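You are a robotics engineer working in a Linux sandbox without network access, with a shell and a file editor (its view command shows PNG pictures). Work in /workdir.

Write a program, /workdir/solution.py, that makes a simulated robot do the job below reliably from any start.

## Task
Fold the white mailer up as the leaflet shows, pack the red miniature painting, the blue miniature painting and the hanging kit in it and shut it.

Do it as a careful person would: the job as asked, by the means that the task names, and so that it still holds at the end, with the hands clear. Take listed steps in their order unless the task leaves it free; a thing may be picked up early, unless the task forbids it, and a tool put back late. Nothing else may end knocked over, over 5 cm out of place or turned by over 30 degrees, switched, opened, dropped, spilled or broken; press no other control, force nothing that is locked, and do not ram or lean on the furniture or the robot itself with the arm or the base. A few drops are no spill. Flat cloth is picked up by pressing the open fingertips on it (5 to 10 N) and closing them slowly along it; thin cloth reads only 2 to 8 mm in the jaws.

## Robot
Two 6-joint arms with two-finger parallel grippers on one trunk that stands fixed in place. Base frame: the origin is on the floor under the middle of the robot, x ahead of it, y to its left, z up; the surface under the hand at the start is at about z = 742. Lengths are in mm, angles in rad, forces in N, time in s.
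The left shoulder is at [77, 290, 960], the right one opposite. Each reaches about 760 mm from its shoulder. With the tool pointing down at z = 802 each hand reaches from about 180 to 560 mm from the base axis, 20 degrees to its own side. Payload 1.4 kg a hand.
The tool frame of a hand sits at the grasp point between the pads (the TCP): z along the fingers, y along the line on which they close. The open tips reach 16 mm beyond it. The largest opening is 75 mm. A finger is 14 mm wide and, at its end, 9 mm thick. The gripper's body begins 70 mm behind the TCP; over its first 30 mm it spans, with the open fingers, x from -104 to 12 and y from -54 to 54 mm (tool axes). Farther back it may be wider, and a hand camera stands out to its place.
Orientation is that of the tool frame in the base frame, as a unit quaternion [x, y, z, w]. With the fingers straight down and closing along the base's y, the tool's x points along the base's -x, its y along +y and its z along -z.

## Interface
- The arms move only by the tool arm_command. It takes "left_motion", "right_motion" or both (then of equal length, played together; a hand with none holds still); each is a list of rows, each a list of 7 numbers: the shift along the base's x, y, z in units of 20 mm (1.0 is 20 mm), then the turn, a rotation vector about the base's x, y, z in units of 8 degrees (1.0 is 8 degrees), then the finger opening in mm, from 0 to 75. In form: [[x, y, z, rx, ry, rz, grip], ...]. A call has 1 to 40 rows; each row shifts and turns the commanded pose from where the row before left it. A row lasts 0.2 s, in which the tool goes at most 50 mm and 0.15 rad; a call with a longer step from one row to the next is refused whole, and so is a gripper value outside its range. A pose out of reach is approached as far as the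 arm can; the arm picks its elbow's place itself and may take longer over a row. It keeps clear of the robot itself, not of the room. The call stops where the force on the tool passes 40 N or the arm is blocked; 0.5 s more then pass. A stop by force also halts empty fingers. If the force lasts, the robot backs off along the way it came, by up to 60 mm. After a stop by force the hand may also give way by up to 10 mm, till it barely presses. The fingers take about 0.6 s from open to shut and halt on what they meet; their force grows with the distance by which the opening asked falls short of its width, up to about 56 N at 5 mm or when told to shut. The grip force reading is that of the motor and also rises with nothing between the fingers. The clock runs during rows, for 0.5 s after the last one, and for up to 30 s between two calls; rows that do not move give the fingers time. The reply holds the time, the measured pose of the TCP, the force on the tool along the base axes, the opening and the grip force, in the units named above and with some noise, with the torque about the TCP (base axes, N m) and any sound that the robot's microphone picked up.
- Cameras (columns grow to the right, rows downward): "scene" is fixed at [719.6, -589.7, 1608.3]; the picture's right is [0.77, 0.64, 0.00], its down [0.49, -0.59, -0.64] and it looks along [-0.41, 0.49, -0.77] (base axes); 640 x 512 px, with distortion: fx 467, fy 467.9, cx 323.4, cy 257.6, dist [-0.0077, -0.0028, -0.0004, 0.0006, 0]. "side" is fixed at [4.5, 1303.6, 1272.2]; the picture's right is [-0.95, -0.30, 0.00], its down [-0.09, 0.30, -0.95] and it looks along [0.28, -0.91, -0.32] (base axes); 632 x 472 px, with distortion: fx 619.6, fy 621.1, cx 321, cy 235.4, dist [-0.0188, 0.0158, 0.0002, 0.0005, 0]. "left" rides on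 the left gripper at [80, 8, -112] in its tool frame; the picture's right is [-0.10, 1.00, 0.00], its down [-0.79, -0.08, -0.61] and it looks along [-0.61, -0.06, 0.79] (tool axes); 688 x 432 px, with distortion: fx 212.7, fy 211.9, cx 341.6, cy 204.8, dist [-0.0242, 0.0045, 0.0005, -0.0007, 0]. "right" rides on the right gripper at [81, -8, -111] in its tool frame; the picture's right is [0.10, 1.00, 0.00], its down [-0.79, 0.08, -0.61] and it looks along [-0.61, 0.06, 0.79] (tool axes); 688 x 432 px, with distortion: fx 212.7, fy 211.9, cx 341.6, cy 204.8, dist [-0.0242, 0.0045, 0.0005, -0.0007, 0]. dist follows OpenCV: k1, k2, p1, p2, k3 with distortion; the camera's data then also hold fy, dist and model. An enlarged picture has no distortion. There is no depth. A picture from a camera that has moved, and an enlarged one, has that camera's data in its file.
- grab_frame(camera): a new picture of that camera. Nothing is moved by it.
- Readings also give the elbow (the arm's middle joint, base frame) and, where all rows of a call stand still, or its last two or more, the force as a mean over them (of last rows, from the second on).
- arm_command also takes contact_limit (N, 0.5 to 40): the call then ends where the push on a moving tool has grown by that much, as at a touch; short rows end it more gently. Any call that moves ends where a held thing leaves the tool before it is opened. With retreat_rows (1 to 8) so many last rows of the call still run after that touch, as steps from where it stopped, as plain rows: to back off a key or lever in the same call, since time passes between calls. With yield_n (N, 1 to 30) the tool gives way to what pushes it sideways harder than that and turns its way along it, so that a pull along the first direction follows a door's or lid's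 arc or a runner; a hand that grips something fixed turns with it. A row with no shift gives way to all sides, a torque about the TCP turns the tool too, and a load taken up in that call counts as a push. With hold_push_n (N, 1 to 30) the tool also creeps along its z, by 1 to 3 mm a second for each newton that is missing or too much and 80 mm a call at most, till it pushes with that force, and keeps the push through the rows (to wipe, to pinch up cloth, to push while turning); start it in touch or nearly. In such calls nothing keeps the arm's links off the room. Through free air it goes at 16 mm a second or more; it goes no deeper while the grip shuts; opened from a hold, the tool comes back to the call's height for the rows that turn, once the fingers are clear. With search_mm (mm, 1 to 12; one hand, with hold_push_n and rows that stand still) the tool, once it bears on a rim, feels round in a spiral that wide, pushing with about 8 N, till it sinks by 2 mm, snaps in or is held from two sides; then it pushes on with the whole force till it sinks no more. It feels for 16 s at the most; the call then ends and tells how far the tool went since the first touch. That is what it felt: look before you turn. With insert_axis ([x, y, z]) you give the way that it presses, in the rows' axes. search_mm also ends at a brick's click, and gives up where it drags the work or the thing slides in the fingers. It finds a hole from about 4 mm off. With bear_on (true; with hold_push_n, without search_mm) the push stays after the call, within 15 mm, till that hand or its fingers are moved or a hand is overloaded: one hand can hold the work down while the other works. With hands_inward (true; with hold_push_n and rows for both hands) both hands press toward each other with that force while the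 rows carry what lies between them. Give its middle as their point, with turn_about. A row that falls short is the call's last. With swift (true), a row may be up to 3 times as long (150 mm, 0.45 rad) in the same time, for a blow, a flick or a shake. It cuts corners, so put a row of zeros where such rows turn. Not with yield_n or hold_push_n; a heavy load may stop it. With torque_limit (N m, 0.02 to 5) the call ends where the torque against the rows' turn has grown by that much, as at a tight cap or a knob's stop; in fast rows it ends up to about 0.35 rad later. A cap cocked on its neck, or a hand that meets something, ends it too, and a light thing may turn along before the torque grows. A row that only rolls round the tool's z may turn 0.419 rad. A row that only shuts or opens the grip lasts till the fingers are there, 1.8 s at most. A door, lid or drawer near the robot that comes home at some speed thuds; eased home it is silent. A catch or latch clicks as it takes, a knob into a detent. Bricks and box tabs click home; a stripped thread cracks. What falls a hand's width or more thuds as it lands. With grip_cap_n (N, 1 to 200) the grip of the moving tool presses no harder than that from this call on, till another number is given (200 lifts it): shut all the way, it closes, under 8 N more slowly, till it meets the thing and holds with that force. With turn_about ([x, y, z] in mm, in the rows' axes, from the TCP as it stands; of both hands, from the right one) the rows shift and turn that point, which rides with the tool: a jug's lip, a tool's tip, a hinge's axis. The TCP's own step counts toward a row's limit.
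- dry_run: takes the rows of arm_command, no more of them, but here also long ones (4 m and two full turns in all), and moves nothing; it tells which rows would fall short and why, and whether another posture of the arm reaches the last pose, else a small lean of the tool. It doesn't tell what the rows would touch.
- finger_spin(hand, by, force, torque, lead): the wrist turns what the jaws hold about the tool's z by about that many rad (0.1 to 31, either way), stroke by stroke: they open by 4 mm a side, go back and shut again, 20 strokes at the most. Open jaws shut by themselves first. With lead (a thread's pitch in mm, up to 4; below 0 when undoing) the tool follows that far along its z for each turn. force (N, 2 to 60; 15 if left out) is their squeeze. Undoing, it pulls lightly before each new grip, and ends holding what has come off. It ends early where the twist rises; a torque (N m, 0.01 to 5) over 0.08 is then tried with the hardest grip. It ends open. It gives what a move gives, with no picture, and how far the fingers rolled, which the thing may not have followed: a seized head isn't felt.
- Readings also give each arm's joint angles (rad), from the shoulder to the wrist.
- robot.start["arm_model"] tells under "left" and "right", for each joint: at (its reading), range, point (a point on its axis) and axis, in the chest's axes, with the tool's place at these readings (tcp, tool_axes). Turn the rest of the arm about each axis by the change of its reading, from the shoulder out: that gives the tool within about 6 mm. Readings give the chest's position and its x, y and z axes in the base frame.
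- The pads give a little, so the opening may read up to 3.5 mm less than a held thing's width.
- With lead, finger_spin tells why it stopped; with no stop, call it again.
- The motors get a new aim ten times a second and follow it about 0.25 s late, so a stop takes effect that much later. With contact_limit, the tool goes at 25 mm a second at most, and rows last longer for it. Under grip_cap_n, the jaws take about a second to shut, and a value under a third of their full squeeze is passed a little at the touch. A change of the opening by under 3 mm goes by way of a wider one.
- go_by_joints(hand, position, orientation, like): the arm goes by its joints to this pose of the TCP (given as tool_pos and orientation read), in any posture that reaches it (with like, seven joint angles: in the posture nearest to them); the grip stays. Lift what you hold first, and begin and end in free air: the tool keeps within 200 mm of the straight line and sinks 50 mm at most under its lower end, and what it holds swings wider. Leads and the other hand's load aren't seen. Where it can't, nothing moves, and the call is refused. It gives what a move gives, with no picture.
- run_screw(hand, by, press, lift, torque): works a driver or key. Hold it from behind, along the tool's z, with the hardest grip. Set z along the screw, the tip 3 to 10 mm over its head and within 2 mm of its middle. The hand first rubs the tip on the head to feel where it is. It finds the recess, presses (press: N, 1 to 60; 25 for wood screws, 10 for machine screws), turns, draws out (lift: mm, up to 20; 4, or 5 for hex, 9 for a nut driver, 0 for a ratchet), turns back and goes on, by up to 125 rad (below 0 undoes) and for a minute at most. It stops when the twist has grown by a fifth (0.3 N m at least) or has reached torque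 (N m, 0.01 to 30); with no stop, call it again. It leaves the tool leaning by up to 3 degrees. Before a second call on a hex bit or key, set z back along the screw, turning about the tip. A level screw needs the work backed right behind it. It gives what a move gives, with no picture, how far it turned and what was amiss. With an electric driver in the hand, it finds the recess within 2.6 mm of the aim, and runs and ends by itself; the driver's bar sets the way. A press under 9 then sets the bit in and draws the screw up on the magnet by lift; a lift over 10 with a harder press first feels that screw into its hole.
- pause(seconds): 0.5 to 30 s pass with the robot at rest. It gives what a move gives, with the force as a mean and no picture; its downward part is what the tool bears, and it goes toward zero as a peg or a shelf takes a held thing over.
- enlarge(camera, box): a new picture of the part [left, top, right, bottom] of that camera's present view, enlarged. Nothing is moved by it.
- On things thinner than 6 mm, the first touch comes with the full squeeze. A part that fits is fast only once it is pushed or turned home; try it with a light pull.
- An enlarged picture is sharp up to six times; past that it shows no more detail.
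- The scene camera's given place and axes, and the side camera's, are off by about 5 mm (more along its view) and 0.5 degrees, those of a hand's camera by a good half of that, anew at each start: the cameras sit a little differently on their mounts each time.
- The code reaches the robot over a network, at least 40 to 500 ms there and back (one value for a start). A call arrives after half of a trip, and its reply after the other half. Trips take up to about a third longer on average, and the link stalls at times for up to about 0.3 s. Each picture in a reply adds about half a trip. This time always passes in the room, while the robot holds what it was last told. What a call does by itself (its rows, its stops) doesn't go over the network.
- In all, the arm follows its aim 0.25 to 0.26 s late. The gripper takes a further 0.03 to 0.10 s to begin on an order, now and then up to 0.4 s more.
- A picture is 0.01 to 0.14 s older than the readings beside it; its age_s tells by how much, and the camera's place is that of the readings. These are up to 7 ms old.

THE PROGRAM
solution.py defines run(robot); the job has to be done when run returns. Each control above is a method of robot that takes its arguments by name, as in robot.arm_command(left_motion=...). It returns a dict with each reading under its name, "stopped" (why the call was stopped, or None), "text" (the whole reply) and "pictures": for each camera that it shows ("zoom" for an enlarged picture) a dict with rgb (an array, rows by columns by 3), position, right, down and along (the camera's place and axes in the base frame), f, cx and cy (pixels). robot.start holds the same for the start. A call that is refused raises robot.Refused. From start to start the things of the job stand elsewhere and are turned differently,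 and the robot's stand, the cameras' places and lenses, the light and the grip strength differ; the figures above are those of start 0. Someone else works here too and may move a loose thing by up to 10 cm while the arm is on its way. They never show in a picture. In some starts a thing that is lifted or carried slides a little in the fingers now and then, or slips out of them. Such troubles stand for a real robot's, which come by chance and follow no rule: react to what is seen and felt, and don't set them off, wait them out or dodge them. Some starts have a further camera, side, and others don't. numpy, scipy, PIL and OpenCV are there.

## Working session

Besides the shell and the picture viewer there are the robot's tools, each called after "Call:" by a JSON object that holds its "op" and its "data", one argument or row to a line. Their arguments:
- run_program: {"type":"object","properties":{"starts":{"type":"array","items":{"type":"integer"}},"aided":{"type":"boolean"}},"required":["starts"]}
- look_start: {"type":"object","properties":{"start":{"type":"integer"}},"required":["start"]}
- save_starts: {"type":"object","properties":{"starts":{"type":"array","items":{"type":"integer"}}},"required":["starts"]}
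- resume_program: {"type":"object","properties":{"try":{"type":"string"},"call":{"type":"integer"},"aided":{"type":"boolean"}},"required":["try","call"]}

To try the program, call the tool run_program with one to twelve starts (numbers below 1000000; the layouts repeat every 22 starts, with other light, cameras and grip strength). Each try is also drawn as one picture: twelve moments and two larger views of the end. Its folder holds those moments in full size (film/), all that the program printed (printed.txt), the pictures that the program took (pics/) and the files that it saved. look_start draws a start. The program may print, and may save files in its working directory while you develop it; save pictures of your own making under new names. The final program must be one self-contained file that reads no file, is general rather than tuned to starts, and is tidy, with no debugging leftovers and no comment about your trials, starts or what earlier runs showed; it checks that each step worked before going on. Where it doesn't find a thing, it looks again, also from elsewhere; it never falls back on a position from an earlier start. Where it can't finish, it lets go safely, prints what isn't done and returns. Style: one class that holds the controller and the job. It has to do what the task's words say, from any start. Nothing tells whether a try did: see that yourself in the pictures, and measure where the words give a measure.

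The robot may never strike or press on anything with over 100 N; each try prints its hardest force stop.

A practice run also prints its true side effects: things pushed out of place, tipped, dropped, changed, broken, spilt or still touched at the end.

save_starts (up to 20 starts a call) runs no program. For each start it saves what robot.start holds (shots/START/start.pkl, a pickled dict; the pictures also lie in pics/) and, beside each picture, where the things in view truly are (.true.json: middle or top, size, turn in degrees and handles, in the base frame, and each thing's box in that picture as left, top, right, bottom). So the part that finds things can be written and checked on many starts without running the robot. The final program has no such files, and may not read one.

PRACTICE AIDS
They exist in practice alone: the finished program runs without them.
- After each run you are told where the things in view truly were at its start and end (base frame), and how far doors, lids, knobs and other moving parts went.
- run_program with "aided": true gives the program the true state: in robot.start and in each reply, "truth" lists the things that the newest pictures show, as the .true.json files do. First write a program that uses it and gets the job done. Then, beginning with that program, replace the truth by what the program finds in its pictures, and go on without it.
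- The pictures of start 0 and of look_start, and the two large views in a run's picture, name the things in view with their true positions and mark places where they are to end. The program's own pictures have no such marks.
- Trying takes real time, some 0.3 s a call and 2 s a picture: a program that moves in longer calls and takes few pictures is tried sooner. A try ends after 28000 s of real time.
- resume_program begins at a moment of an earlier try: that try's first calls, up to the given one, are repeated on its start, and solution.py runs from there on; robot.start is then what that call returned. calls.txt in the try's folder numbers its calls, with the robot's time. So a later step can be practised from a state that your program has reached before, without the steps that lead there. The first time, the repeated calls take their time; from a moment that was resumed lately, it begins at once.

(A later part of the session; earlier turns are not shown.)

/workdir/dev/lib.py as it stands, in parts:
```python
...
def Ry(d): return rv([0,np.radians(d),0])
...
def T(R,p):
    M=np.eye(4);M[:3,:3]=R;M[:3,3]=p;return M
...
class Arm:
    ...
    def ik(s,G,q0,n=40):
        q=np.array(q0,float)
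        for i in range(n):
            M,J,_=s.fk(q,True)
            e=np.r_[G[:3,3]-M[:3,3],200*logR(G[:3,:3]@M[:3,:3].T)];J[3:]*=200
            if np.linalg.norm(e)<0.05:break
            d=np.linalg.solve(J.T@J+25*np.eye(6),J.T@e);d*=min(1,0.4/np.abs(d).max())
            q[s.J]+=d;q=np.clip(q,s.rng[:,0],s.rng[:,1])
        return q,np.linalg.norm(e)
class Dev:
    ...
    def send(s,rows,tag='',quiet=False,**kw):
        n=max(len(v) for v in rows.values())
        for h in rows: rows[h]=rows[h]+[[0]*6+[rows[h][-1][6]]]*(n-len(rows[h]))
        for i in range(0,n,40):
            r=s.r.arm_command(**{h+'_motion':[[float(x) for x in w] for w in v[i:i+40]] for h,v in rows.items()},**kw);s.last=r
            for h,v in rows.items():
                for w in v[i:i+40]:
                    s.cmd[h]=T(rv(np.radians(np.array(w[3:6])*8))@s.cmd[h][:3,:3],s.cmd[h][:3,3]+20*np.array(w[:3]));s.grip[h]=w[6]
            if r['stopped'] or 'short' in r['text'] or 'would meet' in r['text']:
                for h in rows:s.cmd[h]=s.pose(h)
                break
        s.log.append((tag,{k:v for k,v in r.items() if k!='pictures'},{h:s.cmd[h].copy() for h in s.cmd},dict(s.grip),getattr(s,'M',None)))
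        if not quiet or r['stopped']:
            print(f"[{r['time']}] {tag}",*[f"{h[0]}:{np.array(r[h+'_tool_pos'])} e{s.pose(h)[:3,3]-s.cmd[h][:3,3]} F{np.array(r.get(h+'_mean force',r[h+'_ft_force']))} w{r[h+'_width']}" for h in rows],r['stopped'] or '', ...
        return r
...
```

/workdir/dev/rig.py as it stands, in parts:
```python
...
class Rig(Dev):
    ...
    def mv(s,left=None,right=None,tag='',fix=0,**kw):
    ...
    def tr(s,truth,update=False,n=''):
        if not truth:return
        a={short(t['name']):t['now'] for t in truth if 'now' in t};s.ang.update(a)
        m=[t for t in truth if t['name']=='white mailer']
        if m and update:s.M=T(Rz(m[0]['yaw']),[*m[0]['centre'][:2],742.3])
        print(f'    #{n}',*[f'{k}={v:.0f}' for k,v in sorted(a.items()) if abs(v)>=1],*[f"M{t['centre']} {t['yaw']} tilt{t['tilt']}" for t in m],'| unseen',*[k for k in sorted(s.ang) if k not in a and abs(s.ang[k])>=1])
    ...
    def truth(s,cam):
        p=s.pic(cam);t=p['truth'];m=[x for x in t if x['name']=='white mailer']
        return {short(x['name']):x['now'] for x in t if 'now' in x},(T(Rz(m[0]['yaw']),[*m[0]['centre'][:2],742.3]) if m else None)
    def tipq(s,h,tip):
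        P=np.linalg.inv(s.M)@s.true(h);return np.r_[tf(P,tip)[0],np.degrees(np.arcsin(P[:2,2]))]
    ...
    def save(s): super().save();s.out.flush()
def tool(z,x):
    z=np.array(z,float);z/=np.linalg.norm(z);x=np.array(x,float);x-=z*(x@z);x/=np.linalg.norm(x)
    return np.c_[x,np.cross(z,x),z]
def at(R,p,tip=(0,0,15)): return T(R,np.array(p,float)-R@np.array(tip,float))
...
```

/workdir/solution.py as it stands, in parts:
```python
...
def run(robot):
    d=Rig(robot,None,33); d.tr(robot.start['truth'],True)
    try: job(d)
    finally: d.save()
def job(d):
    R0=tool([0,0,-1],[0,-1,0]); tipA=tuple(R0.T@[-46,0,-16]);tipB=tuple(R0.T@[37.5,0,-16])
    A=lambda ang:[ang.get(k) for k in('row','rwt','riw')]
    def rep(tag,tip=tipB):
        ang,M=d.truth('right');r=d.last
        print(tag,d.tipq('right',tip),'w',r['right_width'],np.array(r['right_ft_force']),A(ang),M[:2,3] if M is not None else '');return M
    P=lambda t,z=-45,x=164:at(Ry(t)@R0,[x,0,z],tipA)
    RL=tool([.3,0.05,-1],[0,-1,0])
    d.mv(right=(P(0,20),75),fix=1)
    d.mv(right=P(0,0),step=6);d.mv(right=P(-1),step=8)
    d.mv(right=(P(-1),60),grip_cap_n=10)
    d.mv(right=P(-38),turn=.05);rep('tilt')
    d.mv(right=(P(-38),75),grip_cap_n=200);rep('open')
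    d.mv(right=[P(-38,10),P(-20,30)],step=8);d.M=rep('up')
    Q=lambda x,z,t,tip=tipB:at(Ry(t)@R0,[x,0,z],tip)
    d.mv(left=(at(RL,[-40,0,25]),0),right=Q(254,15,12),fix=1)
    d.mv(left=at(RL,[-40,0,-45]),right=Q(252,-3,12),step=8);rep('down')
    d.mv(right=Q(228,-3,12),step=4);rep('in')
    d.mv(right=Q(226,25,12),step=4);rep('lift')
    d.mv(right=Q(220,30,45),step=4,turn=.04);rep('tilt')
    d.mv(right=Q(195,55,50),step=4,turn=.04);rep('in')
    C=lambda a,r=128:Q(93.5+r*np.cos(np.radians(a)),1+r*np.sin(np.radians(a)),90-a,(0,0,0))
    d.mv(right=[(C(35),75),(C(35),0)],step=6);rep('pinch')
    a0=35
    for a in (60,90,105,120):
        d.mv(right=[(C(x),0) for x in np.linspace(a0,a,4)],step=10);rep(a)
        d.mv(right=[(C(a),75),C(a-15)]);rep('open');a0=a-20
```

Call:
{"op": "run_program", "data": {
  "starts": [33],
  "aided": true
}}

```text
start 33: the program crashed; ended at 20 s after 8 calls; force stops 0; side effects: art mailer right roll is still touched; picture: runs/023_start33/film.png
truly, at the start (base frame, mm): white mailer middle [418.0, 12.0, 743.0], turned -104.0 degrees; red miniature painting middle [507.0, 312.0, 750.0], turned -134.0 degrees; white mailer inside top [422.0, 11.0, 745.0], turned -104.0 degrees; blue miniature painting middle [572.0, 193.0, 750.0], turned -17.0 degrees; hanging kit middle [402.0, -290.0, 750.0], turned 173.0 degrees; white mailer right front ear middle [301.0, -78.0, 743.0], turned to -0.0 degrees (shut 90.0, open 0.0); white mailer right outer wall middle [387.0, -114.0, 743.0], turned to -0.0 degrees (shut 90.0, open 0.0); white mailer right wall top middle [377.0, -153.0, 743.0], turned to 0.0 degrees (shut 90.0, open 0.0); white mailer front wall middle [328.0, 34.0, 743.0], turned to 0.0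 degrees (shut 90.0, open 0.0); white mailer right inner wall middle [368.0, -191.0, 743.0], turned to 0.0 degrees (shut 90.0, open 0.0); white mailer right back ear middle [479.0, -122.0, 743.0], turned to 0.0 degrees (shut 90.0, open 0.0); white mailer back wall middle [508.0, -11.0, 743.0], turned to -0.0 degrees (shut 90.0, open 0.0); white mailer left front ear middle [356.0, 146.0, 743.0], turned to -0.0 degrees (shut 90.0, open 0.0); white mailer left outer wall middle [449.0, 138.0, 743.0], turned to -0.0 degrees (shut 90.0, open 0.0); white mailer right lid wing middle [570.0, -138.0, 743.0], turned to 0.0 degrees (shut 90.0, open 0.0); white mailer left back ear middle [534.0, 102.0, 743.0], turned to 0.0 degrees (shut 90.0, open 0.0)
truly, at the end (base frame, mm): white mailer middle [416.0, 12.0, 744.0], turned -104.0 degrees; red miniature painting middle [507.0, 312.0, 750.0], turned -134.0 degrees; white mailer inside top [420.0, 11.0, 745.0], turned -104.0 degrees; blue miniature painting middle [572.0, 193.0, 750.0], turned -17.0 degrees; hanging kit middle [402.0, -290.0, 750.0], turned 173.0 degrees; white mailer right inner wall middle [368.0, -190.0, 752.0], turned to 13.6 degrees (shut 90.0, open 0.0); white mailer right wall top middle [377.0, -153.0, 743.0], turned to -0.4 degrees (shut 90.0, open 0.0); white mailer right outer wall middle [386.0, -114.0, 744.0], turned to 0.0 degrees (shut 90.0, open 0.0); white mailer right front ear middle [300.0, -79.0, 744.0], turned to -0.0 degrees (shut 90.0, open 0.0); white mailer right back ear middle [478.0, -122.0, 744.0], turned to 0.0 degrees (shut 90.0, open 0.0); white mailer right lid wing middle [570.0, -137.0, 744.0], turned to 0.0 degrees (shut 90.0, open 0.0); white mailer front wall middle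 [326.0, 34.0, 744.0], turned to -0.0 degrees (shut 90.0, open 0.0); white mailer back wall middle [507.0, -10.0, 744.0], turned to -0.0 degrees (shut 90.0, open 0.0); white mailer lid middle [596.0, -31.0, 744.0], turned to 0.0 degrees (shut 90.0, open 0.0); white mailer left front ear middle [354.0, 145.0, 744.0], turned to 0.0 degrees (shut 90.0, open 0.0); white mailer left back ear middle [532.0, 102.0, 744.0], turned to 0.0 degrees (shut 90.0, open 0.0)
truly, parts that move: white mailer right front ear turns from 90 (shut) to 0 (open) degrees: -0 at the start, -0 to -0 on the way, -0 at the end; white mailer right outer wall turns from 90 (shut) to 0 (open) degrees: -0 at the start, -0.1 to -0 on the way, 0 at the end; white mailer right wall top turns from 90 (shut) to 0 (open) degrees: 0 at the start, -0.4 to 2.1 on the way, -0.4 at the end; white mailer front wall turns from 90 (shut) to 0 (open) degrees: 0 at the start, 0 to 0 on the way, -0 at the end; white mailer right inner wall turns from 90 (shut) to 0 (open) degrees: 0 at the start, 0 to 38.5 on the way, 13.6 at the end; white mailer right back ear turns from 90 (shut) to 0 (open) degrees: 0 at the start, 0 to 0 on the way, 0 at the end; white mailer back wall turns from 90 (shut) to 0 (open) degrees: -0 at the start, -0 to -0 on the way, -0 at the end; white mailer left front ear turns from 90 (shut) to 0 (open) degrees: -0 at the start, -0 to -0 on the way, 0 at the end
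Traceback (most recent call last):
  File "solution.py", line 5, in run
    try: job(d)
         ~~~^^^
  File "solution.py", line 19, in job
    d.mv(right=(P(-38),75),grip_cap_n=200);rep('open')
    ~~~~^^^^^^^^^^^^^^^^^^^^^^^^^^^^^^^^^^
  File "/workdir/dev/rig.py", line 53, in mv
    if 'short by' in r['text'] and s.strict: raise Exception('shortfall')
                                             ^^^^^^^^^^^^^^^^^^^^^^^^^^^^
Exception: shortfall
```

```bash
cd /workdir; ./v 4,6,7,8,9,10,12,14 4 450
```

```text
/workdir/runs/023_start33
    # M[418.0, 12.0, 743.0] -104.0 tilt0 | unseen
tilt [230.1   1.5  49.9  38.7  -0.6] w 62.2 [ 6.2  4.8 14.6] [-0.1, 2.1, 38.5] [417.  13.]
[19.5]  r:[196.1  -0.3  45.6] e[0. 0. 0.] F[-1.1  0.8  0.2] w75.1  ['right hand out of reach, approached as far as the arm can: row 1 (row 1: joint 4 at its end (1 is at the shoulder); short by 0.0 mm and 0.052 rad)']Traceback (most recent call last):
  File "/workdir/dev/view.py", line 22, in <module>
    sheet([P[i]['rgb'] for i in idx],cols,int(sys.argv[4]) if len(sys.argv)>4 else None,labels=[f"{i} {P[i]['tag']}" for i in idx])
    ~~~~~^^^^^^^^^^^^^^^^^^^^^^^^^^^^^^^^^^^^^^^^^^^^^^^^^^^^^^^^^^^^^^^^^^^^^^^^^^^^^^^^^^^^^^^^^^^^^^^^^^^^^^^^^^^^^^^^^^^^^^^^^^
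  File "/workdir/dev/view.py", line 7, in sheet
    w=w or min(640,1920//cols);h=int(w*max(i.shape[0]/i.shape[1] for i in ims))
                                       ~~~^^^^^^^^^^^^^^^^^^^^^^^^^^^^^^^^^^^^
ValueError: max() iterable argument is empty
```

View /tmp/v.png

```text
The path /tmp/v.png does not exist. Please provide a valid path.
```

```bash
cd /workdir; python3 - <<'E'
s=open('solution.py').read()
s=s.replace("d=Rig(robot,None,33); d.tr(robot.start['truth'],True)","d=Rig(robot,None,33,23); d.strict=False")
a=s.index("    d.mv(right=(P(0,20),75),fix=1)");b=s.index("    d.mv(right=[P(-38,10)")
s=s[:a]+s[b:].replace("P(-38,10)","P(-33,10)").replace("d.mv(right=Q(228,-3,12),step=4)","d.mv(right=Q(228,-3,25),step=4)").replace("Q(226,25,12)","Q(226,25,30)")
open('solution.py','w').write(s)
E
```

```text
(no output)
```

Call:
{"op": "resume_program", "data": {
  "try": "023_start33",
  "call": 8,
  "aided": true
}}

```text
start 33: the program crashed; ended at 53 s after 24 calls; force stops 1, the hardest at 42 N; side effects: art mailer is still touched; picture: runs/024_start33/film.png
truly, at the start (base frame, mm): white mailer middle [418.0, 12.0, 743.0], turned -104.0 degrees; red miniature painting middle [507.0, 312.0, 750.0], turned -134.0 degrees; white mailer inside top [422.0, 11.0, 745.0], turned -104.0 degrees; blue miniature painting middle [572.0, 193.0, 750.0], turned -17.0 degrees; hanging kit middle [402.0, -290.0, 750.0], turned 173.0 degrees; white mailer right front ear middle [301.0, -78.0, 743.0], turned to -0.0 degrees (shut 90.0, open 0.0); white mailer right outer wall middle [387.0, -114.0, 743.0], turned to -0.0 degrees (shut 90.0, open 0.0); white mailer right wall top middle [377.0, -153.0, 743.0], turned to 0.0 degrees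 (shut 90.0, open 0.0); white mailer front wall middle [328.0, 34.0, 743.0], turned to 0.0 degrees (shut 90.0, open 0.0); white mailer right inner wall middle [368.0, -191.0, 743.0], turned to 0.0 degrees (shut 90.0, open 0.0); white mailer right back ear middle [479.0, -122.0, 743.0], turned to 0.0 degrees (shut 90.0, open 0.0); white mailer back wall middle [508.0, -11.0, 743.0], turned to -0.0 degrees (shut 90.0, open 0.0); white mailer left front ear middle [356.0, 146.0, 743.0], turned to -0.0 degrees (shut 90.0, open 0.0); white mailer left outer wall middle [449.0, 138.0, 743.0], turned to -0.0 degrees (shut 90.0, open 0.0); white mailer right lid wing middle [570.0, -138.0, 743.0], turned to 0.0 degrees (shut 90.0, open 0.0); white mailer left back ear middle [534.0, 102.0, 743.0], turned to 0.0 degrees (shut 90.0, open 0.0)
truly, at the end (base frame, mm): white mailer middle [432.0, 62.0, 744.0], turned -104.0 degrees; red miniature painting middle [511.0, 340.0, 750.0], turned -128.0 degrees; white mailer inside top [435.0, 61.0, 745.0], turned -104.0 degrees; blue miniature painting middle [573.0, 200.0, 750.0], turned -14.0 degrees; hanging kit middle [402.0, -290.0, 750.0], turned 173.0 degrees; white mailer front wall middle [342.0, 84.0, 744.0], turned to 0.5 degrees (shut 90.0, open 0.0); white mailer right inner wall middle [381.0, -137.0, 770.0], turned to 18.5 degrees (shut 90.0, open 0.0); white mailer back wall middle [522.0, 39.0, 744.0], turned to -0.3 degrees (shut 90.0, open 0.0); white mailer right wall top middle [390.0, -102.0, 754.0], turned to -0.4 degrees (shut 90.0, open 0.0); white mailer right outer wall middle [400.0, -64.0, 748.0], turned to 7.5 degrees (shut 90.0, open 0.0); white mailer left outer wall middle [463.0, 188.0, 744.0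], turned to 0.0 degrees (shut 90.0, open 0.0); white mailer right front ear middle [315.0, -28.0, 744.0], turned to 0.0 degrees (shut 90.0, open 0.0); white mailer right back ear middle [492.0, -73.0, 744.0], turned to 0.1 degrees (shut 90.0, open 0.0); white mailer left front ear middle [371.0, 196.0, 744.0], turned to 0.6 degrees (shut 90.0, open 0.0); white mailer left back ear middle [549.0, 151.0, 744.0], turned to 0.5 degrees (shut 90.0, open 0.0); white mailer left wall top middle [473.0, 226.0, 744.0], turned to 0.2 degrees (shut 90.0, open 0.0)
truly, parts that move: white mailer right front ear turns from 90 (shut) to 0 (open) degrees: -0 at the start, -0 to -0 on the way, 0 at the end; white mailer right outer wall turns from 90 (shut) to 0 (open) degrees: -0 at the start, -0.1 to 31.6 on the way, 7.5 at the end; white mailer right wall top turns from 90 (shut) to 0 (open) degrees: 0 at the start, -2.1 to 14.7 on the way, -0.4 at the end; white mailer front wall turns from 90 (shut) to 0 (open) degrees: 0 at the start, 0 to 0.5 on the way, 0.5 at the end; white mailer right inner wall turns from 90 (shut) to 0 (open) degrees: 0 at the start, 0 to 45.9 on the way, 18.5 at the end; white mailer right back ear turns from 90 (shut) to 0 (open) degrees: 0 at the start, 0 to 0.1 on the way, 0.1 at the end; white mailer back wall turns from 90 (shut) to 0 (open) degrees: -0 at the start, -0.5 to -0 on the way, -0.3 at the end; white mailer left front ear turns from 90 (shut) to 0 (open) degrees: -0 at the start, -0 to 0.6 on the way, 0.6 at the end
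Traceback (most recent call last):
  File "solution.py", line 5, in run
    try: job(d)
         ~~~^^^
  File "solution.py", line 27, in job
    d.mv(right=[(C(x),0) for x in np.linspace(a0,a,4)],step=10);rep(a)
    ~~~~^^^^^^^^^^^^^^^^^^^^^^^^^^^^^^^^^^^^^^^^^^^^^^^^^^^^^^^
  File "/workdir/dev/rig.py", line 44, in mv
    G[h]=[(s.tocmd(h,s.M@x[0]),x[1]) if isinstance(x,tuple) else s.tocmd(h,s.M@x) for x in g]
           ~~~~~~~^^^^^^^^^^^^
  File "/workdir/dev/rig.py", line 36, in tocmd
    if e>1: raise Exception(f'IK short {h} {e:.1f} {q} {G}')
            ^^^^^^^^^^^^^^^^^^^^^^^^^^^^^^^^^^^^^^^^^^^^^^^^
Exception: IK short right 65.5 [0.6 1.2 0.  0.5 1.5 1.8 0.9] [[ -1.    0.2  -0.1 402.4]
 [  0.2   0.9  -0.3 -45.6]
 [  0.   -0.3  -1.  866.9]
 [  0.    0.    0.    1. ]]
```

```bash
cd /workdir; ./v 2,4,5,6,7,9,11,13 4 450
```

```text
/workdir/runs/024_start33
resumed  19.5 17.6
up [248.4  -1.4  29.4  19.7   0.3] w 74.6 [4.7 1.5 7.2] [0.0, -2.1, 8.1] [417.  13.]
[27.5]  l:[428.5  54.2 762.4] e[0. 0. 0.] F[ 0.7 -0.6  0.4] w0.0 r:[ 359.1 -206.6  768.4] e[0. 0. 0.] F[1.  0.7 1.4] w75.2 stopped in row 6 (right hand): the force on the tool passed its limit at 42 N (the readings are from after the stop); the commanded pose is now the measured one 
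[27.5]  l:[-45.   -0.9  22.3] e[0. 0. 0.] F[0.4 0.8 0.4] w0.0 r:[224.5  -4.4  28.7] e[0. 0. 0.] F[-0.9  0.8  1.4] w75.2 stopped in row 6 (right hand): the force on the tool passed its limit at 42 N (the readings are from after the stop); the commanded pose is now the measured one 
down [257.9  -7.1   5.6 -11.6  -2.1] w 75.2 [1.  0.7 1.4] [0.1, -1.2, 10.9] [417.  13.]
in [253.5  -1.8   3.  -19.2  -0.1] w 75.2 [-0.3 -7.4 15.5] [0.1, -1.2, 10.9] [417.  13.]
lift [223.8  -0.5  14.4 -29.9   0.2] w 75.2 [ 1.   0.6 -1.1] [1.0, 0.3, 13.8] [422.  26.]
tilt [215.9   3.8  23.9 -45.3   0.7] w 75.2 [-0.2  0.4  1.3] [2.7, 1.4, 15.7] [425.  30.]
in [195.7   2.9  43.3 -49.8   0.7] w 75.2 [-0.4 -1.2 -1.5] [7.3, 4.7, 21.3] [427.  36.]
pinch [204.7   3.3  25.5 -55.    0.8] w 1.7 [-0.5 -0.1  0.4] [16.2, 2.4, 16.2] [428.  40.]
60 [186.3   1.9  65.5 -29.5   0.8] w 1.7 [-0.9 -3.2 -1.7] [24.9, 8.4, 27.0] [429.  46.]
open [195.1   4.5  47.1 -45.5   1. ] w 75.2 [-1.8  0.2  2.6] [9.7, 1.9, 16.6] [430.  50.]
90 [141.4   3.7 110.8   1.6   0.7] w 1.6 [-4.  -6.  -0.3] [31.6, 14.7, 45.9] [432.  61.]
open [155.    4.4  90.8 -15.6   0.9] w 75.1 [ 6.1  1.9 -0.2] [7.5, -0.4, 18.5] [432.  62.]
```

View /tmp/v.png

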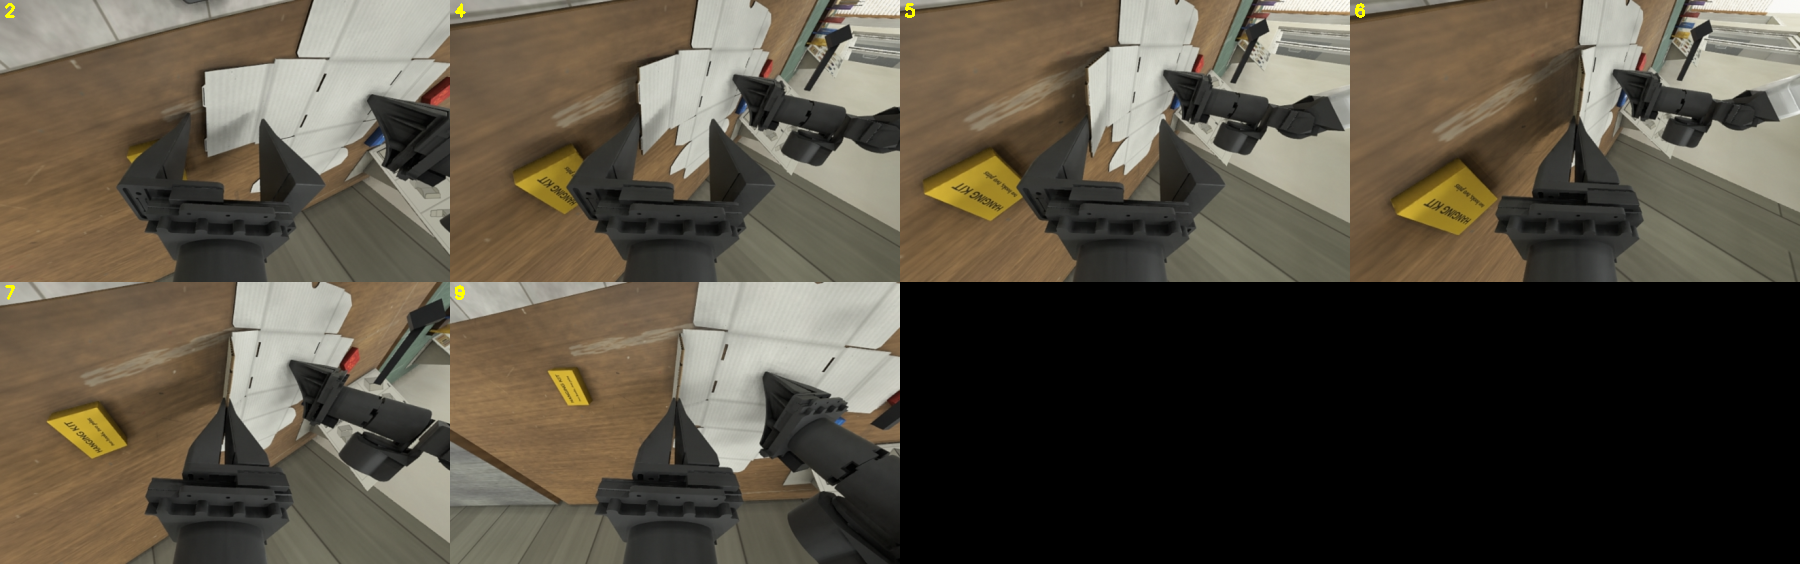

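```bash
cd /workdir; python3 - <<'E'
s=open('dev/lib.py').read()
s=s.replace("q=np.clip(q,s.rng[:,0],s.rng[:,1])","q=np.clip(q,s.rng[:,0]+.05,s.rng[:,1]-.05);q[2]=0")
s=s.replace("if r['stopped'] or 'short' in r['text'] or 'would meet' in r['text']:","if r['stopped']:")
open('dev/lib.py','w').write(s)
E
cat > solution.py <<'E'
import sys; sys.path.insert(0,'/workdir/dev')
from rig import *
def run(robot):
    d=Rig(robot,None,33); d.tr(robot.start['truth'],True)
    try: job(d)
    finally: d.save()
def job(d):
    R0=tool([0,0,-1],[0,-1,0]); tipA=tuple(R0.T@[-46,0,-16]);tipB=tuple(R0.T@[37.5,0,-16])
    A=lambda ang:[ang.get(k) for k in('F','rfe')]
    def rep(tag,tip=tipB):
        ang,M=d.truth('right');r=d.last
        print(tag,d.tipq('right',tip),'w',r['right_width'],np.array(r['right_ft_force']),A(ang),M[:2,3] if M is not None else '');return M
    Y=-82
    P=lambda t,z=-35,x=63:at(Ry(t)@R0,[x,Y,z],tipA)
    RL=tool([.5,0.05,-1],[0,-1,0])
    Q=lambda x,z,t,tip=tipB:at(Ry(t)@R0,[x,Y,z],tip)
    d.mv(right=(P(0,20),75),fix=1)
    d.mv(right=P(0,0),step=6);d.mv(right=P(-1),step=8)
    d.mv(right=(P(-1),60),grip_cap_n=8);rep('close')
    d.mv(right=P(-28),turn=.05);rep('tilt')
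    d.mv(right=(P(-28),75),grip_cap_n=200);rep('open')
    d.mv(right=[P(-28,10),P(-20,30)],step=8);d.M=rep('up')
    d.mv(left=(at(RL,[-50,Y,25]),0),right=Q(152,15,15),fix=1)
    d.mv(left=at(RL,[-50,Y,-30]),right=Q(150,-2,15),step=8);rep('down')
    d.mv(right=Q(132,-2,20),step=4);rep('in')
    d.mv(right=[Q(130,20,25),Q(118,28,35)],step=4,turn=.05);rep('lift')
    C=lambda a,r=40:Q(90+r*np.cos(np.radians(a)),2+r*np.sin(np.radians(a)),35 if a<100 else 10)
    a0=45
    for a in (60,90,110,130,150,170):
        d.mv(right=[C(x) for x in np.linspace(a0,a,6)],step=10);rep(a)
        a0=max(20,a*.5-15)
        d.mv(right=[C(x) for x in np.linspace(a,a0,6)],step=10);rep('back')
    d.r.pause(seconds=20);rep('wait')
E
```

```text
(no output)
```

Call:
{"op": "run_program", "data": {
  "starts": [33],
  "aided": true
}}

```text
start 33: the program ran to its end; ended at 93 s after 46 calls; force stops 0; side effects: art mailer front is still touched; picture: runs/025_start33/film.png
truly, at the start (base frame, mm): white mailer middle [418.0, 12.0, 743.0], turned -104.0 degrees; red miniature painting middle [507.0, 312.0, 750.0], turned -134.0 degrees; white mailer inside top [422.0, 11.0, 745.0], turned -104.0 degrees; blue miniature painting middle [572.0, 193.0, 750.0], turned -17.0 degrees; hanging kit middle [402.0, -290.0, 750.0], turned 173.0 degrees; white mailer right front ear middle [301.0, -78.0, 743.0], turned to -0.0 degrees (shut 90.0, open 0.0); white mailer right outer wall middle [387.0, -114.0, 743.0], turned to -0.0 degrees (shut 90.0, open 0.0); white mailer right wall top middle [377.0, -153.0, 743.0], turned to 0.0 degrees (shut 90.0, open 0.0); white mailer front wall middle [328.0, 34.0, 743.0], turned to 0.0 degrees (shut 90.0, open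 0.0); white mailer right inner wall middle [368.0, -191.0, 743.0], turned to 0.0 degrees (shut 90.0, open 0.0); white mailer right back ear middle [479.0, -122.0, 743.0], turned to 0.0 degrees (shut 90.0, open 0.0); white mailer back wall middle [508.0, -11.0, 743.0], turned to -0.0 degrees (shut 90.0, open 0.0); white mailer left front ear middle [356.0, 146.0, 743.0], turned to -0.0 degrees (shut 90.0, open 0.0); white mailer left outer wall middle [449.0, 138.0, 743.0], turned to -0.0 degrees (shut 90.0, open 0.0); white mailer right lid wing middle [570.0, -138.0, 743.0], turned to 0.0 degrees (shut 90.0, open 0.0); white mailer left back ear middle [534.0, 102.0, 743.0], turned to 0.0 degrees (shut 90.0, open 0.0)
truly, at the end (base frame, mm): white mailer middle [418.0, 8.0, 744.0], turned -103.0 degrees; red miniature painting middle [507.0, 312.0, 750.0], turned -134.0 degrees; white mailer inside top [422.0, 7.0, 745.0], turned -103.0 degrees; blue miniature painting middle [572.0, 193.0, 750.0], turned -17.0 degrees; hanging kit middle [402.0, -290.0, 750.0], turned 173.0 degrees; white mailer front wall middle [328.0, 29.0, 743.0], turned to 0.0 degrees (shut 90.0, open 0.0); white mailer left front ear middle [355.0, 141.0, 744.0], turned to 0.0 degrees (shut 90.0, open 0.0); white mailer right front ear middle [302.0, -83.0, 744.0], turned to 0.0 degrees (shut 90.0, open 0.0); white mailer left outer wall middle [448.0, 134.0, 744.0], turned to 0.0 degrees (shut 90.0, open 0.0); white mailer right outer wall middle [387.0, -119.0, 744.0], turned to 0.0 degrees (shut 90.0, open 0.0); white mailer left wall top middle [457.0, 173.0, 744.0], turned to -0.0 degrees (shut 90.0, open 0.0); white mailer right wall top middle [378.0, -157.0, 744.0], turned to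 -0.0 degrees (shut 90.0, open 0.0); white mailer right inner wall middle [369.0, -195.0, 744.0], turned to -0.0 degrees (shut 90.0, open 0.0); white mailer left inner wall middle [466.0, 211.0, 744.0], turned to -0.0 degrees (shut 90.0, open 0.0); white mailer left back ear middle [534.0, 99.0, 744.0], turned to 0.0 degrees (shut 90.0, open 0.0); white mailer back wall middle [508.0, -14.0, 744.0], turned to -0.0 degrees (shut 90.0, open 0.0)
truly, parts that move: white mailer right front ear turns from 90 (shut) to 0 (open) degrees: -0 at the start, -0 to 0.3 on the way, 0 at the end; white mailer right outer wall turns from 90 (shut) to 0 (open) degrees: -0 at the start, -0 to -0 on the way, 0 at the end; white mailer right wall top turns from 90 (shut) to 0 (open) degrees: 0 at the start, 0 to 0 on the way, -0 at the end; white mailer front wall turns from 90 (shut) to 0 (open) degrees: 0 at the start, 0 to 0 on the way, 0 at the end; white mailer right inner wall turns from 90 (shut) to 0 (open) degrees: 0 at the start, 0 to 0 on the way, -0 at the end; white mailer right back ear turns from 90 (shut) to 0 (open) degrees: 0 at the start, 0 to 0 on the way, 0 at the end; white mailer back wall turns from 90 (shut) to 0 (open) degrees: -0 at the start, -0 to -0 on the way, -0 at the end; white mailer left front ear turns from 90 (shut) to 0 (open) degrees: -0 at the start, -0 to -0 on the way, 0 at the end
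```

```bash
cd /workdir; ./v 1,5,7,9,11,13,15,17 4 450
```

```text
/workdir/runs/025_start33
    # M[418.0, 12.0, 743.0] -104.0 tilt0 | unseen
close [142.5 -82.7   0.4  -0.5  -1.9] w 71.1 [-1.9 -5.7 20.3] [0.0, 0.3] [418.  12.]
tilt [132.4 -81.6  35.9  27.   -0.8] w 63.8 [-1.8 -2.5 11.7] [0.0, 0.0] [417.  11.]
open [136.5 -81.1  39.6  28.3  -0.7] w 74.2 [ 0.7 -1.1 11.9] [0.0, 0.0] [417.  11.]
up [141.  -83.3  58.5  20.2   0. ] w 75.1 [ 5.2  5.1 -1.8] [0.0, 0.0] [417.  11.]
down [149.2 -80.8   2.1 -15.2   0.3] w 75.1 [-0.2  0.4  2.9] [0.0, 0.1] [418.  10.]
in [148.  -81.6   2.4 -16.5   0.1] w 75.1 [-0.1 -3.8  7.4] [0.0, 0.1] [418.   9.]
lift [118.6 -82.9  25.9 -34.6  -0.1] w 75.1 [-3.2  0.7  0.3] [0.0, 0.1] [418.   9.]
60 [110.8 -83.4  34.7 -35.1  -0.2] w 75.1 [ 2.8 -0.4 -3.3] [0.0, 0.1] [418.   9.]
back [127.9 -81.7  16.6 -34.9   0.3] w 75.1 [-0.6  0.8  2.6] [0.0, 0.1] [418.   9.]
90 [ 89.5 -82.3  43.2 -35.5  -0.2] w 75.1 [-4.2 -3.3  1.4] [0.0, 0.1] [418.   9.]
back [124.  -81.8  24.1 -35.    0.2] w 75.1 [0.1 0.3 1. ] [0.0, 0.1] [418.   9.]
110 [ 77.2 -82.3  41.7 -10.4   0.3] w 75.1 [-5.1 -5.9  0.9] [0.0, 0.1] [418.   9.]
back [120.6 -83.7  28.4 -34.6   0.1] w 75.1 [-1.1  0.8  0.9] [0.0, 0.1] [418.   9.]
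130 [ 65.  -82.1  34.6 -10.3  -0.2] w 75.1 [-6.  -5.4  0.4] [0.0, 0.1] [418.   9.]
back [115.7 -81.4  32.2 -34.4   0.1] w 75.1 [1.5 1.5 2.5] [0.0, 0.1] [418.   9.]
150 [ 57.2 -82.9  24.7 -10.   -0.4] w 75.1 [-2.6 -3.1  1.4] [0.0, 0.0] [418.   9.]
back [110.2 -83.5  34.5 -34.5  -0.2] w 75.1 [ 3.3  3.5 -2.3] [0.0, 0.0] [418.   8.]
170 [ 52.4 -82.3  11.6 -10.1  -0.5] w 75.1 [-1.9 -1.2  0.9] [0.0, 0.0] [418.   8.]
back [103.8 -83.   38.7 -34.6  -0.1] w 75.1 [ 5.6  2.1 -1.9] [0.0, 0.0] [418.   8.]
wait [103.8 -83.   38.7 -34.6  -0.1] w 75.1 [ 5.6  2.1 -1.9] [0.0, 0.0] [418.   8.]
```

View /tmp/v.png

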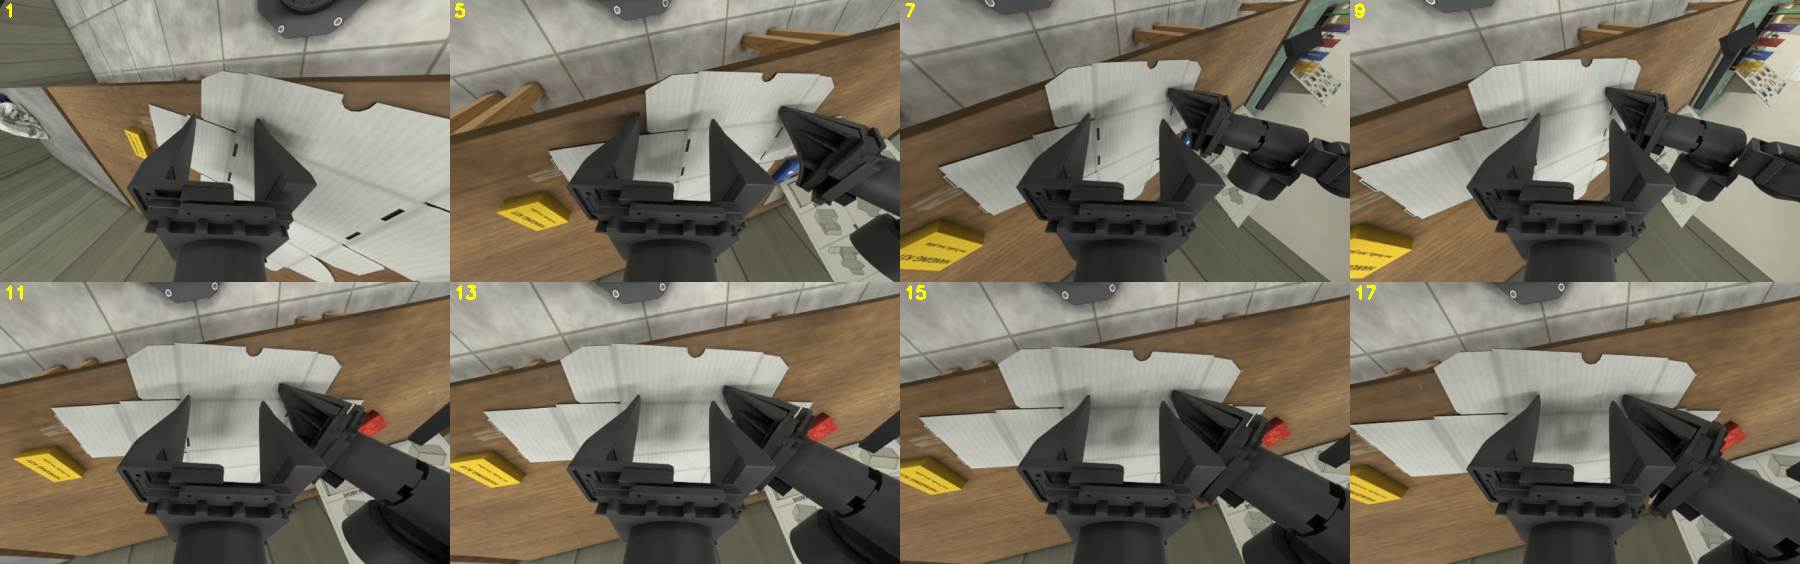

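```bash
cd /workdir; python3 - <<'E'
s=open('solution.py').read()
a=s.index("    d.mv(right=(P(0,20),75),fix=1)");b=s.index("    d.mv(left=(at(RL,[-50,Y,25])")
s=s[:a]+"""    for k,(pre,cap,x) in enumerate([(3,10,65),(4,14,64),(5,8,66),(2,12,63)]):
        d.mv(right=(P(pre,20,x),75),fix=1)
        d.mv(right=P(pre,0,x),step=6);d.mv(right=P(pre,-40,x),step=8);rep('press')
        d.mv(right=(P(pre,-40,x),50),grip_cap_n=cap);rep('close')
        d.mv(right=P(-8,-40,x),turn=.03);rep('tilt')
        d.mv(right=P(-28,-45,x),turn=.05);rep('tilt')
        d.mv(right=(P(-28,-45,x),75),grip_cap_n=200);rep('open')
        d.mv(right=[P(-28,10),P(-20,30)],step=8);d.M=rep('up')
        if d.truth('right')[0]['rfe']>5:break
    else: return
"""+s[b:]
s=s.replace("Q(150,-2,15)","Q(150,3,15)").replace("Q(132,-2,20)","Q(132,3,20)")
open('solution.py','w').write(s)
E
```

```text
(no output)
```

Call:
{"op": "run_program", "data": {
  "starts": [33],
  "aided": true
}}

```text
start 33: the program ran to its end; ended at 96 s after 50 calls; force stops 0; side effects: art mailer front is still touched; picture: runs/026_start33/film.png
truly, at the start (base frame, mm): white mailer middle [418.0, 12.0, 743.0], turned -104.0 degrees; red miniature painting middle [507.0, 312.0, 750.0], turned -134.0 degrees; white mailer inside top [422.0, 11.0, 745.0], turned -104.0 degrees; blue miniature painting middle [572.0, 193.0, 750.0], turned -17.0 degrees; hanging kit middle [402.0, -290.0, 750.0], turned 173.0 degrees; white mailer right front ear middle [301.0, -78.0, 743.0], turned to -0.0 degrees (shut 90.0, open 0.0); white mailer right outer wall middle [387.0, -114.0, 743.0], turned to -0.0 degrees (shut 90.0, open 0.0); white mailer right wall top middle [377.0, -153.0, 743.0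], turned to 0.0 degrees (shut 90.0, open 0.0); white mailer front wall middle [328.0, 34.0, 743.0], turned to 0.0 degrees (shut 90.0, open 0.0); white mailer right inner wall middle [368.0, -191.0, 743.0], turned to 0.0 degrees (shut 90.0, open 0.0); white mailer right back ear middle [479.0, -122.0, 743.0], turned to 0.0 degrees (shut 90.0, open 0.0); white mailer back wall middle [508.0, -11.0, 743.0], turned to -0.0 degrees (shut 90.0, open 0.0); white mailer left front ear middle [356.0, 146.0, 743.0], turned to -0.0 degrees (shut 90.0, open 0.0); white mailer left outer wall middle [449.0, 138.0, 743.0], turned to -0.0 degrees (shut 90.0, open 0.0); white mailer right lid wing middle [570.0, -138.0, 743.0], turned to 0.0 degrees (shut 90.0, open 0.0); white mailer left back ear middle [534.0, 102.0, 743.0], turned to 0.0 degrees (shut 90.0, open 0.0)
truly, at the end (base frame, mm): white mailer middle [416.0, 6.0, 744.0], turned -103.0 degrees; red miniature painting middle [507.0, 312.0, 750.0], turned -134.0 degrees; white mailer inside top [420.0, 5.0, 745.0], turned -103.0 degrees; blue miniature painting middle [572.0, 193.0, 750.0], turned -17.0 degrees; hanging kit middle [402.0, -290.0, 750.0], turned 173.0 degrees; white mailer right front ear middle [306.0, -62.0, 769.0], turned to 87.3 degrees (shut 90.0, open 0.0); white mailer front wall middle [326.0, 27.0, 743.0], turned to 0.0 degrees (shut 90.0, open 0.0); white mailer left front ear middle [353.0, 139.0, 744.0], turned to 0.2 degrees (shut 90.0, open 0.0); white mailer left outer wall middle [446.0, 132.0, 744.0], turned to 0.0 degrees (shut 90.0, open 0.0); white mailer right outer wall middle [387.0, -121.0, 744.0], turned to 0.0 degrees (shut 90.0, open 0.0); white mailer right wall top middle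 [378.0, -160.0, 744.0], turned to -0.0 degrees (shut 90.0, open 0.0); white mailer left wall top middle [455.0, 171.0, 744.0], turned to -0.0 degrees (shut 90.0, open 0.0); white mailer right inner wall middle [369.0, -198.0, 744.0], turned to -0.0 degrees (shut 90.0, open 0.0); white mailer left inner wall middle [463.0, 209.0, 744.0], turned to -0.0 degrees (shut 90.0, open 0.0); white mailer back wall middle [507.0, -15.0, 744.0], turned to -0.1 degrees (shut 90.0, open 0.0); white mailer left back ear middle [531.0, 97.0, 744.0], turned to 0.0 degrees (shut 90.0, open 0.0)
truly, parts that move: white mailer right front ear turns from 90 (shut) to 0 (open) degrees: -0 at the start, -0 to 164.3 on the way, 87.3 at the end; white mailer right outer wall turns from 90 (shut) to 0 (open) degrees: -0 at the start, -0 to 0.1 on the way, 0 at the end; white mailer right wall top turns from 90 (shut) to 0 (open) degrees: 0 at the start, 0 to 0 on the way, -0 at the end; white mailer front wall turns from 90 (shut) to 0 (open) degrees: 0 at the start, 0 to 0 on the way, 0 at the end; white mailer right inner wall turns from 90 (shut) to 0 (open) degrees: 0 at the start, 0 to 0 on the way, -0 at the end; white mailer right back ear turns from 90 (shut) to 0 (open) degrees: 0 at the start, 0 to 0.1 on the way, 0.1 at the end; white mailer back wall turns from 90 (shut) to 0 (open) degrees: -0 at the start, -0.1 to -0 on the way, -0.1 at the end; white mailer left front ear turns from 90 (shut) to 0 (open) degrees: -0 at the start, -0 to 0.2 on the way, 0.2 at the end
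```

```bash
cd /workdir; ./v -15::2 4 450
```

```text
/workdir/runs/026_start33
    # M[418.0, 12.0, 743.0] -104.0 tilt0 | unseen
press [147.7 -81.9  -0.8  -2.5  -0.7] w 75.3 [-1.9 -1.9 27.4] [0.0, -0.0] [418.  12.]
close [152.1 -82.8  -0.8  -1.9  -1.5] w 63.4 [-1.1 -3.6 28.1] [0.0, 0.0] [416.   7.]
tilt [151.3 -82.1  11.1   7.8  -2.1] w 62.4 [ 0.  -5.5 21.5] [0.0, 12.2] [416.   7.]
tilt [142.1 -81.9  36.7  28.7  -1.2] w 57.5 [ 6.1  5.  13.9] [0.0, 39.6] [416.   7.]
open [147.6 -81.5  41.3  30.1  -1.3] w 73.8 [ 2.4  0.6 16.4] [0.0, 15.4] [416.   7.]
up [140.7 -83.   57.5  20.4  -0.1] w 74.5 [ 5.   6.6 -1.5] [0.0, 15.4] [416.   8.]
down [148.9 -80.5   5.3 -15.1   0.2] w 74.5 [-0.9  0.5  0.8] [0.0, 15.4] [416.   7.]
in [135.8 -81.    2.9 -19.    0.5] w 74.5 [-0.8 -1.5 -0.2] [0.0, 15.0] [416.   7.]
lift [125.5 -84.3  22.9 -33.1  -0.2] w 74.8 [ 0.5 -1.3 -0.5] [0.0, 37.5] [416.   7.]
60 [118.8 -84.7  29.7 -33.5  -0.3] w 74.8 [-0.5 -1.8 -1.1] [0.0, 47.3] [416.   7.]
back [128.7 -82.9  15.8 -34.3   0.2] w 74.3 [-0.6  0.   1.5] [0.0, 30.4] [416.   7.]
90 [ 98.3 -84.3  39.  -33.6  -0.4] w 74.8 [-5.5 -4.2  1.5] [0.0, 77.7] [416.   7.]
back [124.3 -81.   23.1 -35.    0.4] w 74.6 [-3.4  0.1  1. ] [0.0, 39.8] [416.   7.]
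110 [ 85.4 -83.1  39.5  -8.6  -0.1] w 74.4 [-4.5 -5.1  0.4] [0.0, 96.8] [416.   7.]
back [119.2 -81.4  28.2 -34.7   0.3] w 74.6 [0.2 0.2 1.1] [0.0, 50.5] [416.   7.]
130 [ 70.7 -82.3  33.7  -9.2  -0.1] w 74.6 [-2.4 -3.   0.5] [0.0, 120.7] [416.   7.]
back [116.1 -82.9  31.7 -34.5   0.1] w 74.5 [ 1.   0.5 -0.7] [0.0, 62.7] [416.   7.]
150 [ 60.1 -82.6  23.7  -9.4  -0.1] w 74.5 [-2.6 -2.7  2.3] [0.0, 144.2] [416.   7.]
back [110.  -82.9  34.5 -34.6   0.2] w 74.5 [ 2.2  1.5 -0.8] [0.0, 76.1] [416.   6.]
170 [ 51.9 -82.   12.7  -9.9  -0.1] w 74.5 [-0.8 -2.3  1.8] [0.0, 164.3] [416.   6.]
back [104.2 -83.7  36.7 -34.4  -0.1] w 74.5 [ 2.3  0.7 -1.1] [0.0, 87.3] [416.   6.]
wait [104.2 -83.7  36.7 -34.4  -0.1] w 74.5 [ 2.3  0.7 -1.1] [0.0, 87.3] [416.   6.]
```

View /tmp/v.png

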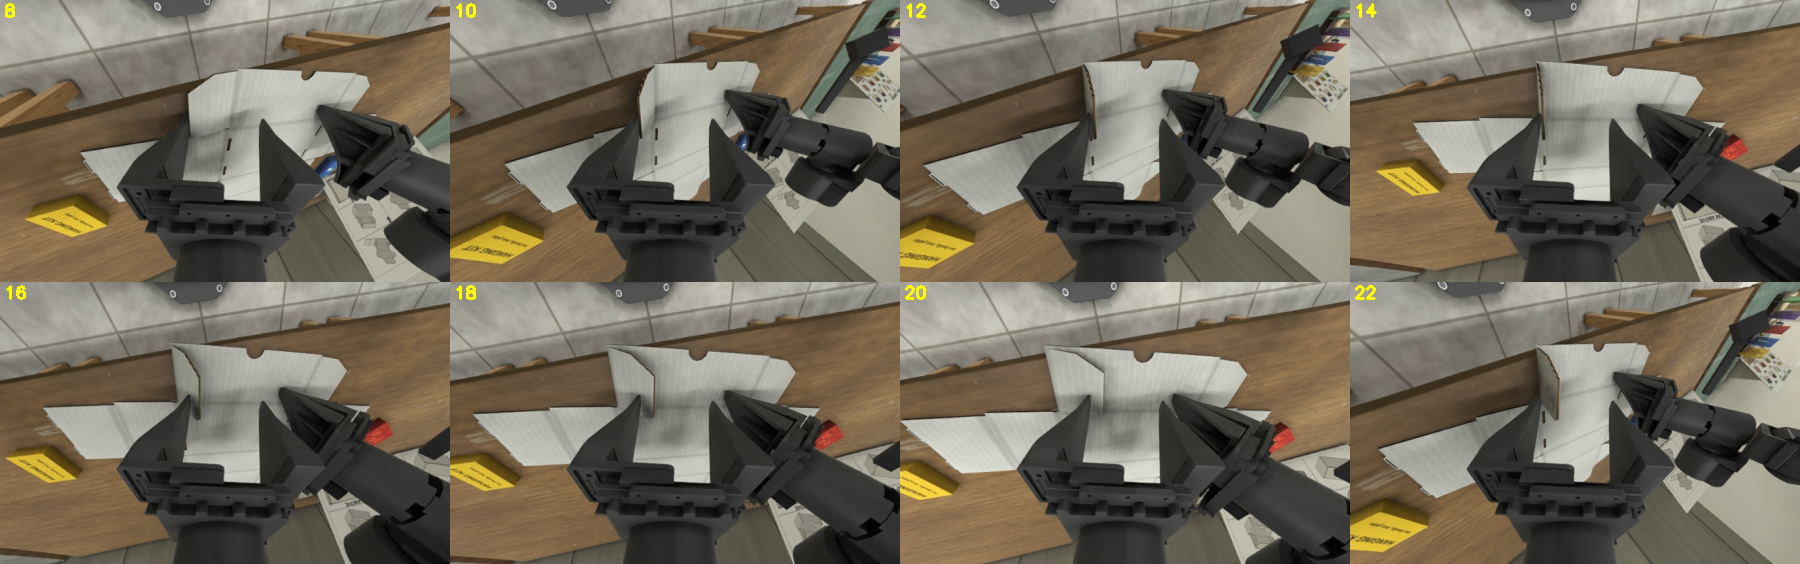

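```bash
cd /workdir; cat > solution.py <<'E'
import sys; sys.path.insert(0,'/workdir/dev')
from rig import *
def run(robot):
    d=Rig(robot,None,33,26)
    try: job(d)
    finally: d.save()
def job(d):
    R0=tool([0,0,-1],[0,-1,0]); tipA=tuple(R0.T@[-46,0,-16]);tipB=tuple(R0.T@[37.5,0,-16])
    def rep(tag,tip=tipB):
        ang,M=d.truth('right');r=d.last
        print(tag,d.tipq('right',tip)[:3],np.array(r['right_ft_force']),ang.get('rfe'))
    Y=-82
    Q=lambda x,z,t,tip=tipB:at(Ry(t)@R0,[x,Y,z],tip)
    C=lambda a,r=40:Q(90+r*np.cos(np.radians(a)),2+r*np.sin(np.radians(a)),15)
    def sweep(a,b):d.mv(right=[C(x) for x in np.linspace(a,b,6)],step=12)
    sweep(70,170);rep('170');d.r.pause(seconds=30);sweep(170,60);rep('after 30 s')
    sweep(60,170);sweep(170,80);sweep(80,170);rep('170');sweep(170,60);rep('repeat')
    sweep(60,170);d.mv(right=Q(60,-25,15));rep('flat');d.mv(right=C(170));sweep(170,60);rep('after flat')
    # bend back with the leading finger
    for x,z in((105,40),(122,28),(128,12)):
        d.mv(right=[Q(70,42,-10,tipA),Q(x-8,z+4,-10,tipA),Q(x,z,-10,tipA)],step=10);rep('bent back',tipA)
        d.mv(right=[Q(x-8,z+10,-10,tipA),Q(70,42,-10,tipA)],step=10);rep('free',tipA)
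E
```

```text
(no output)
```

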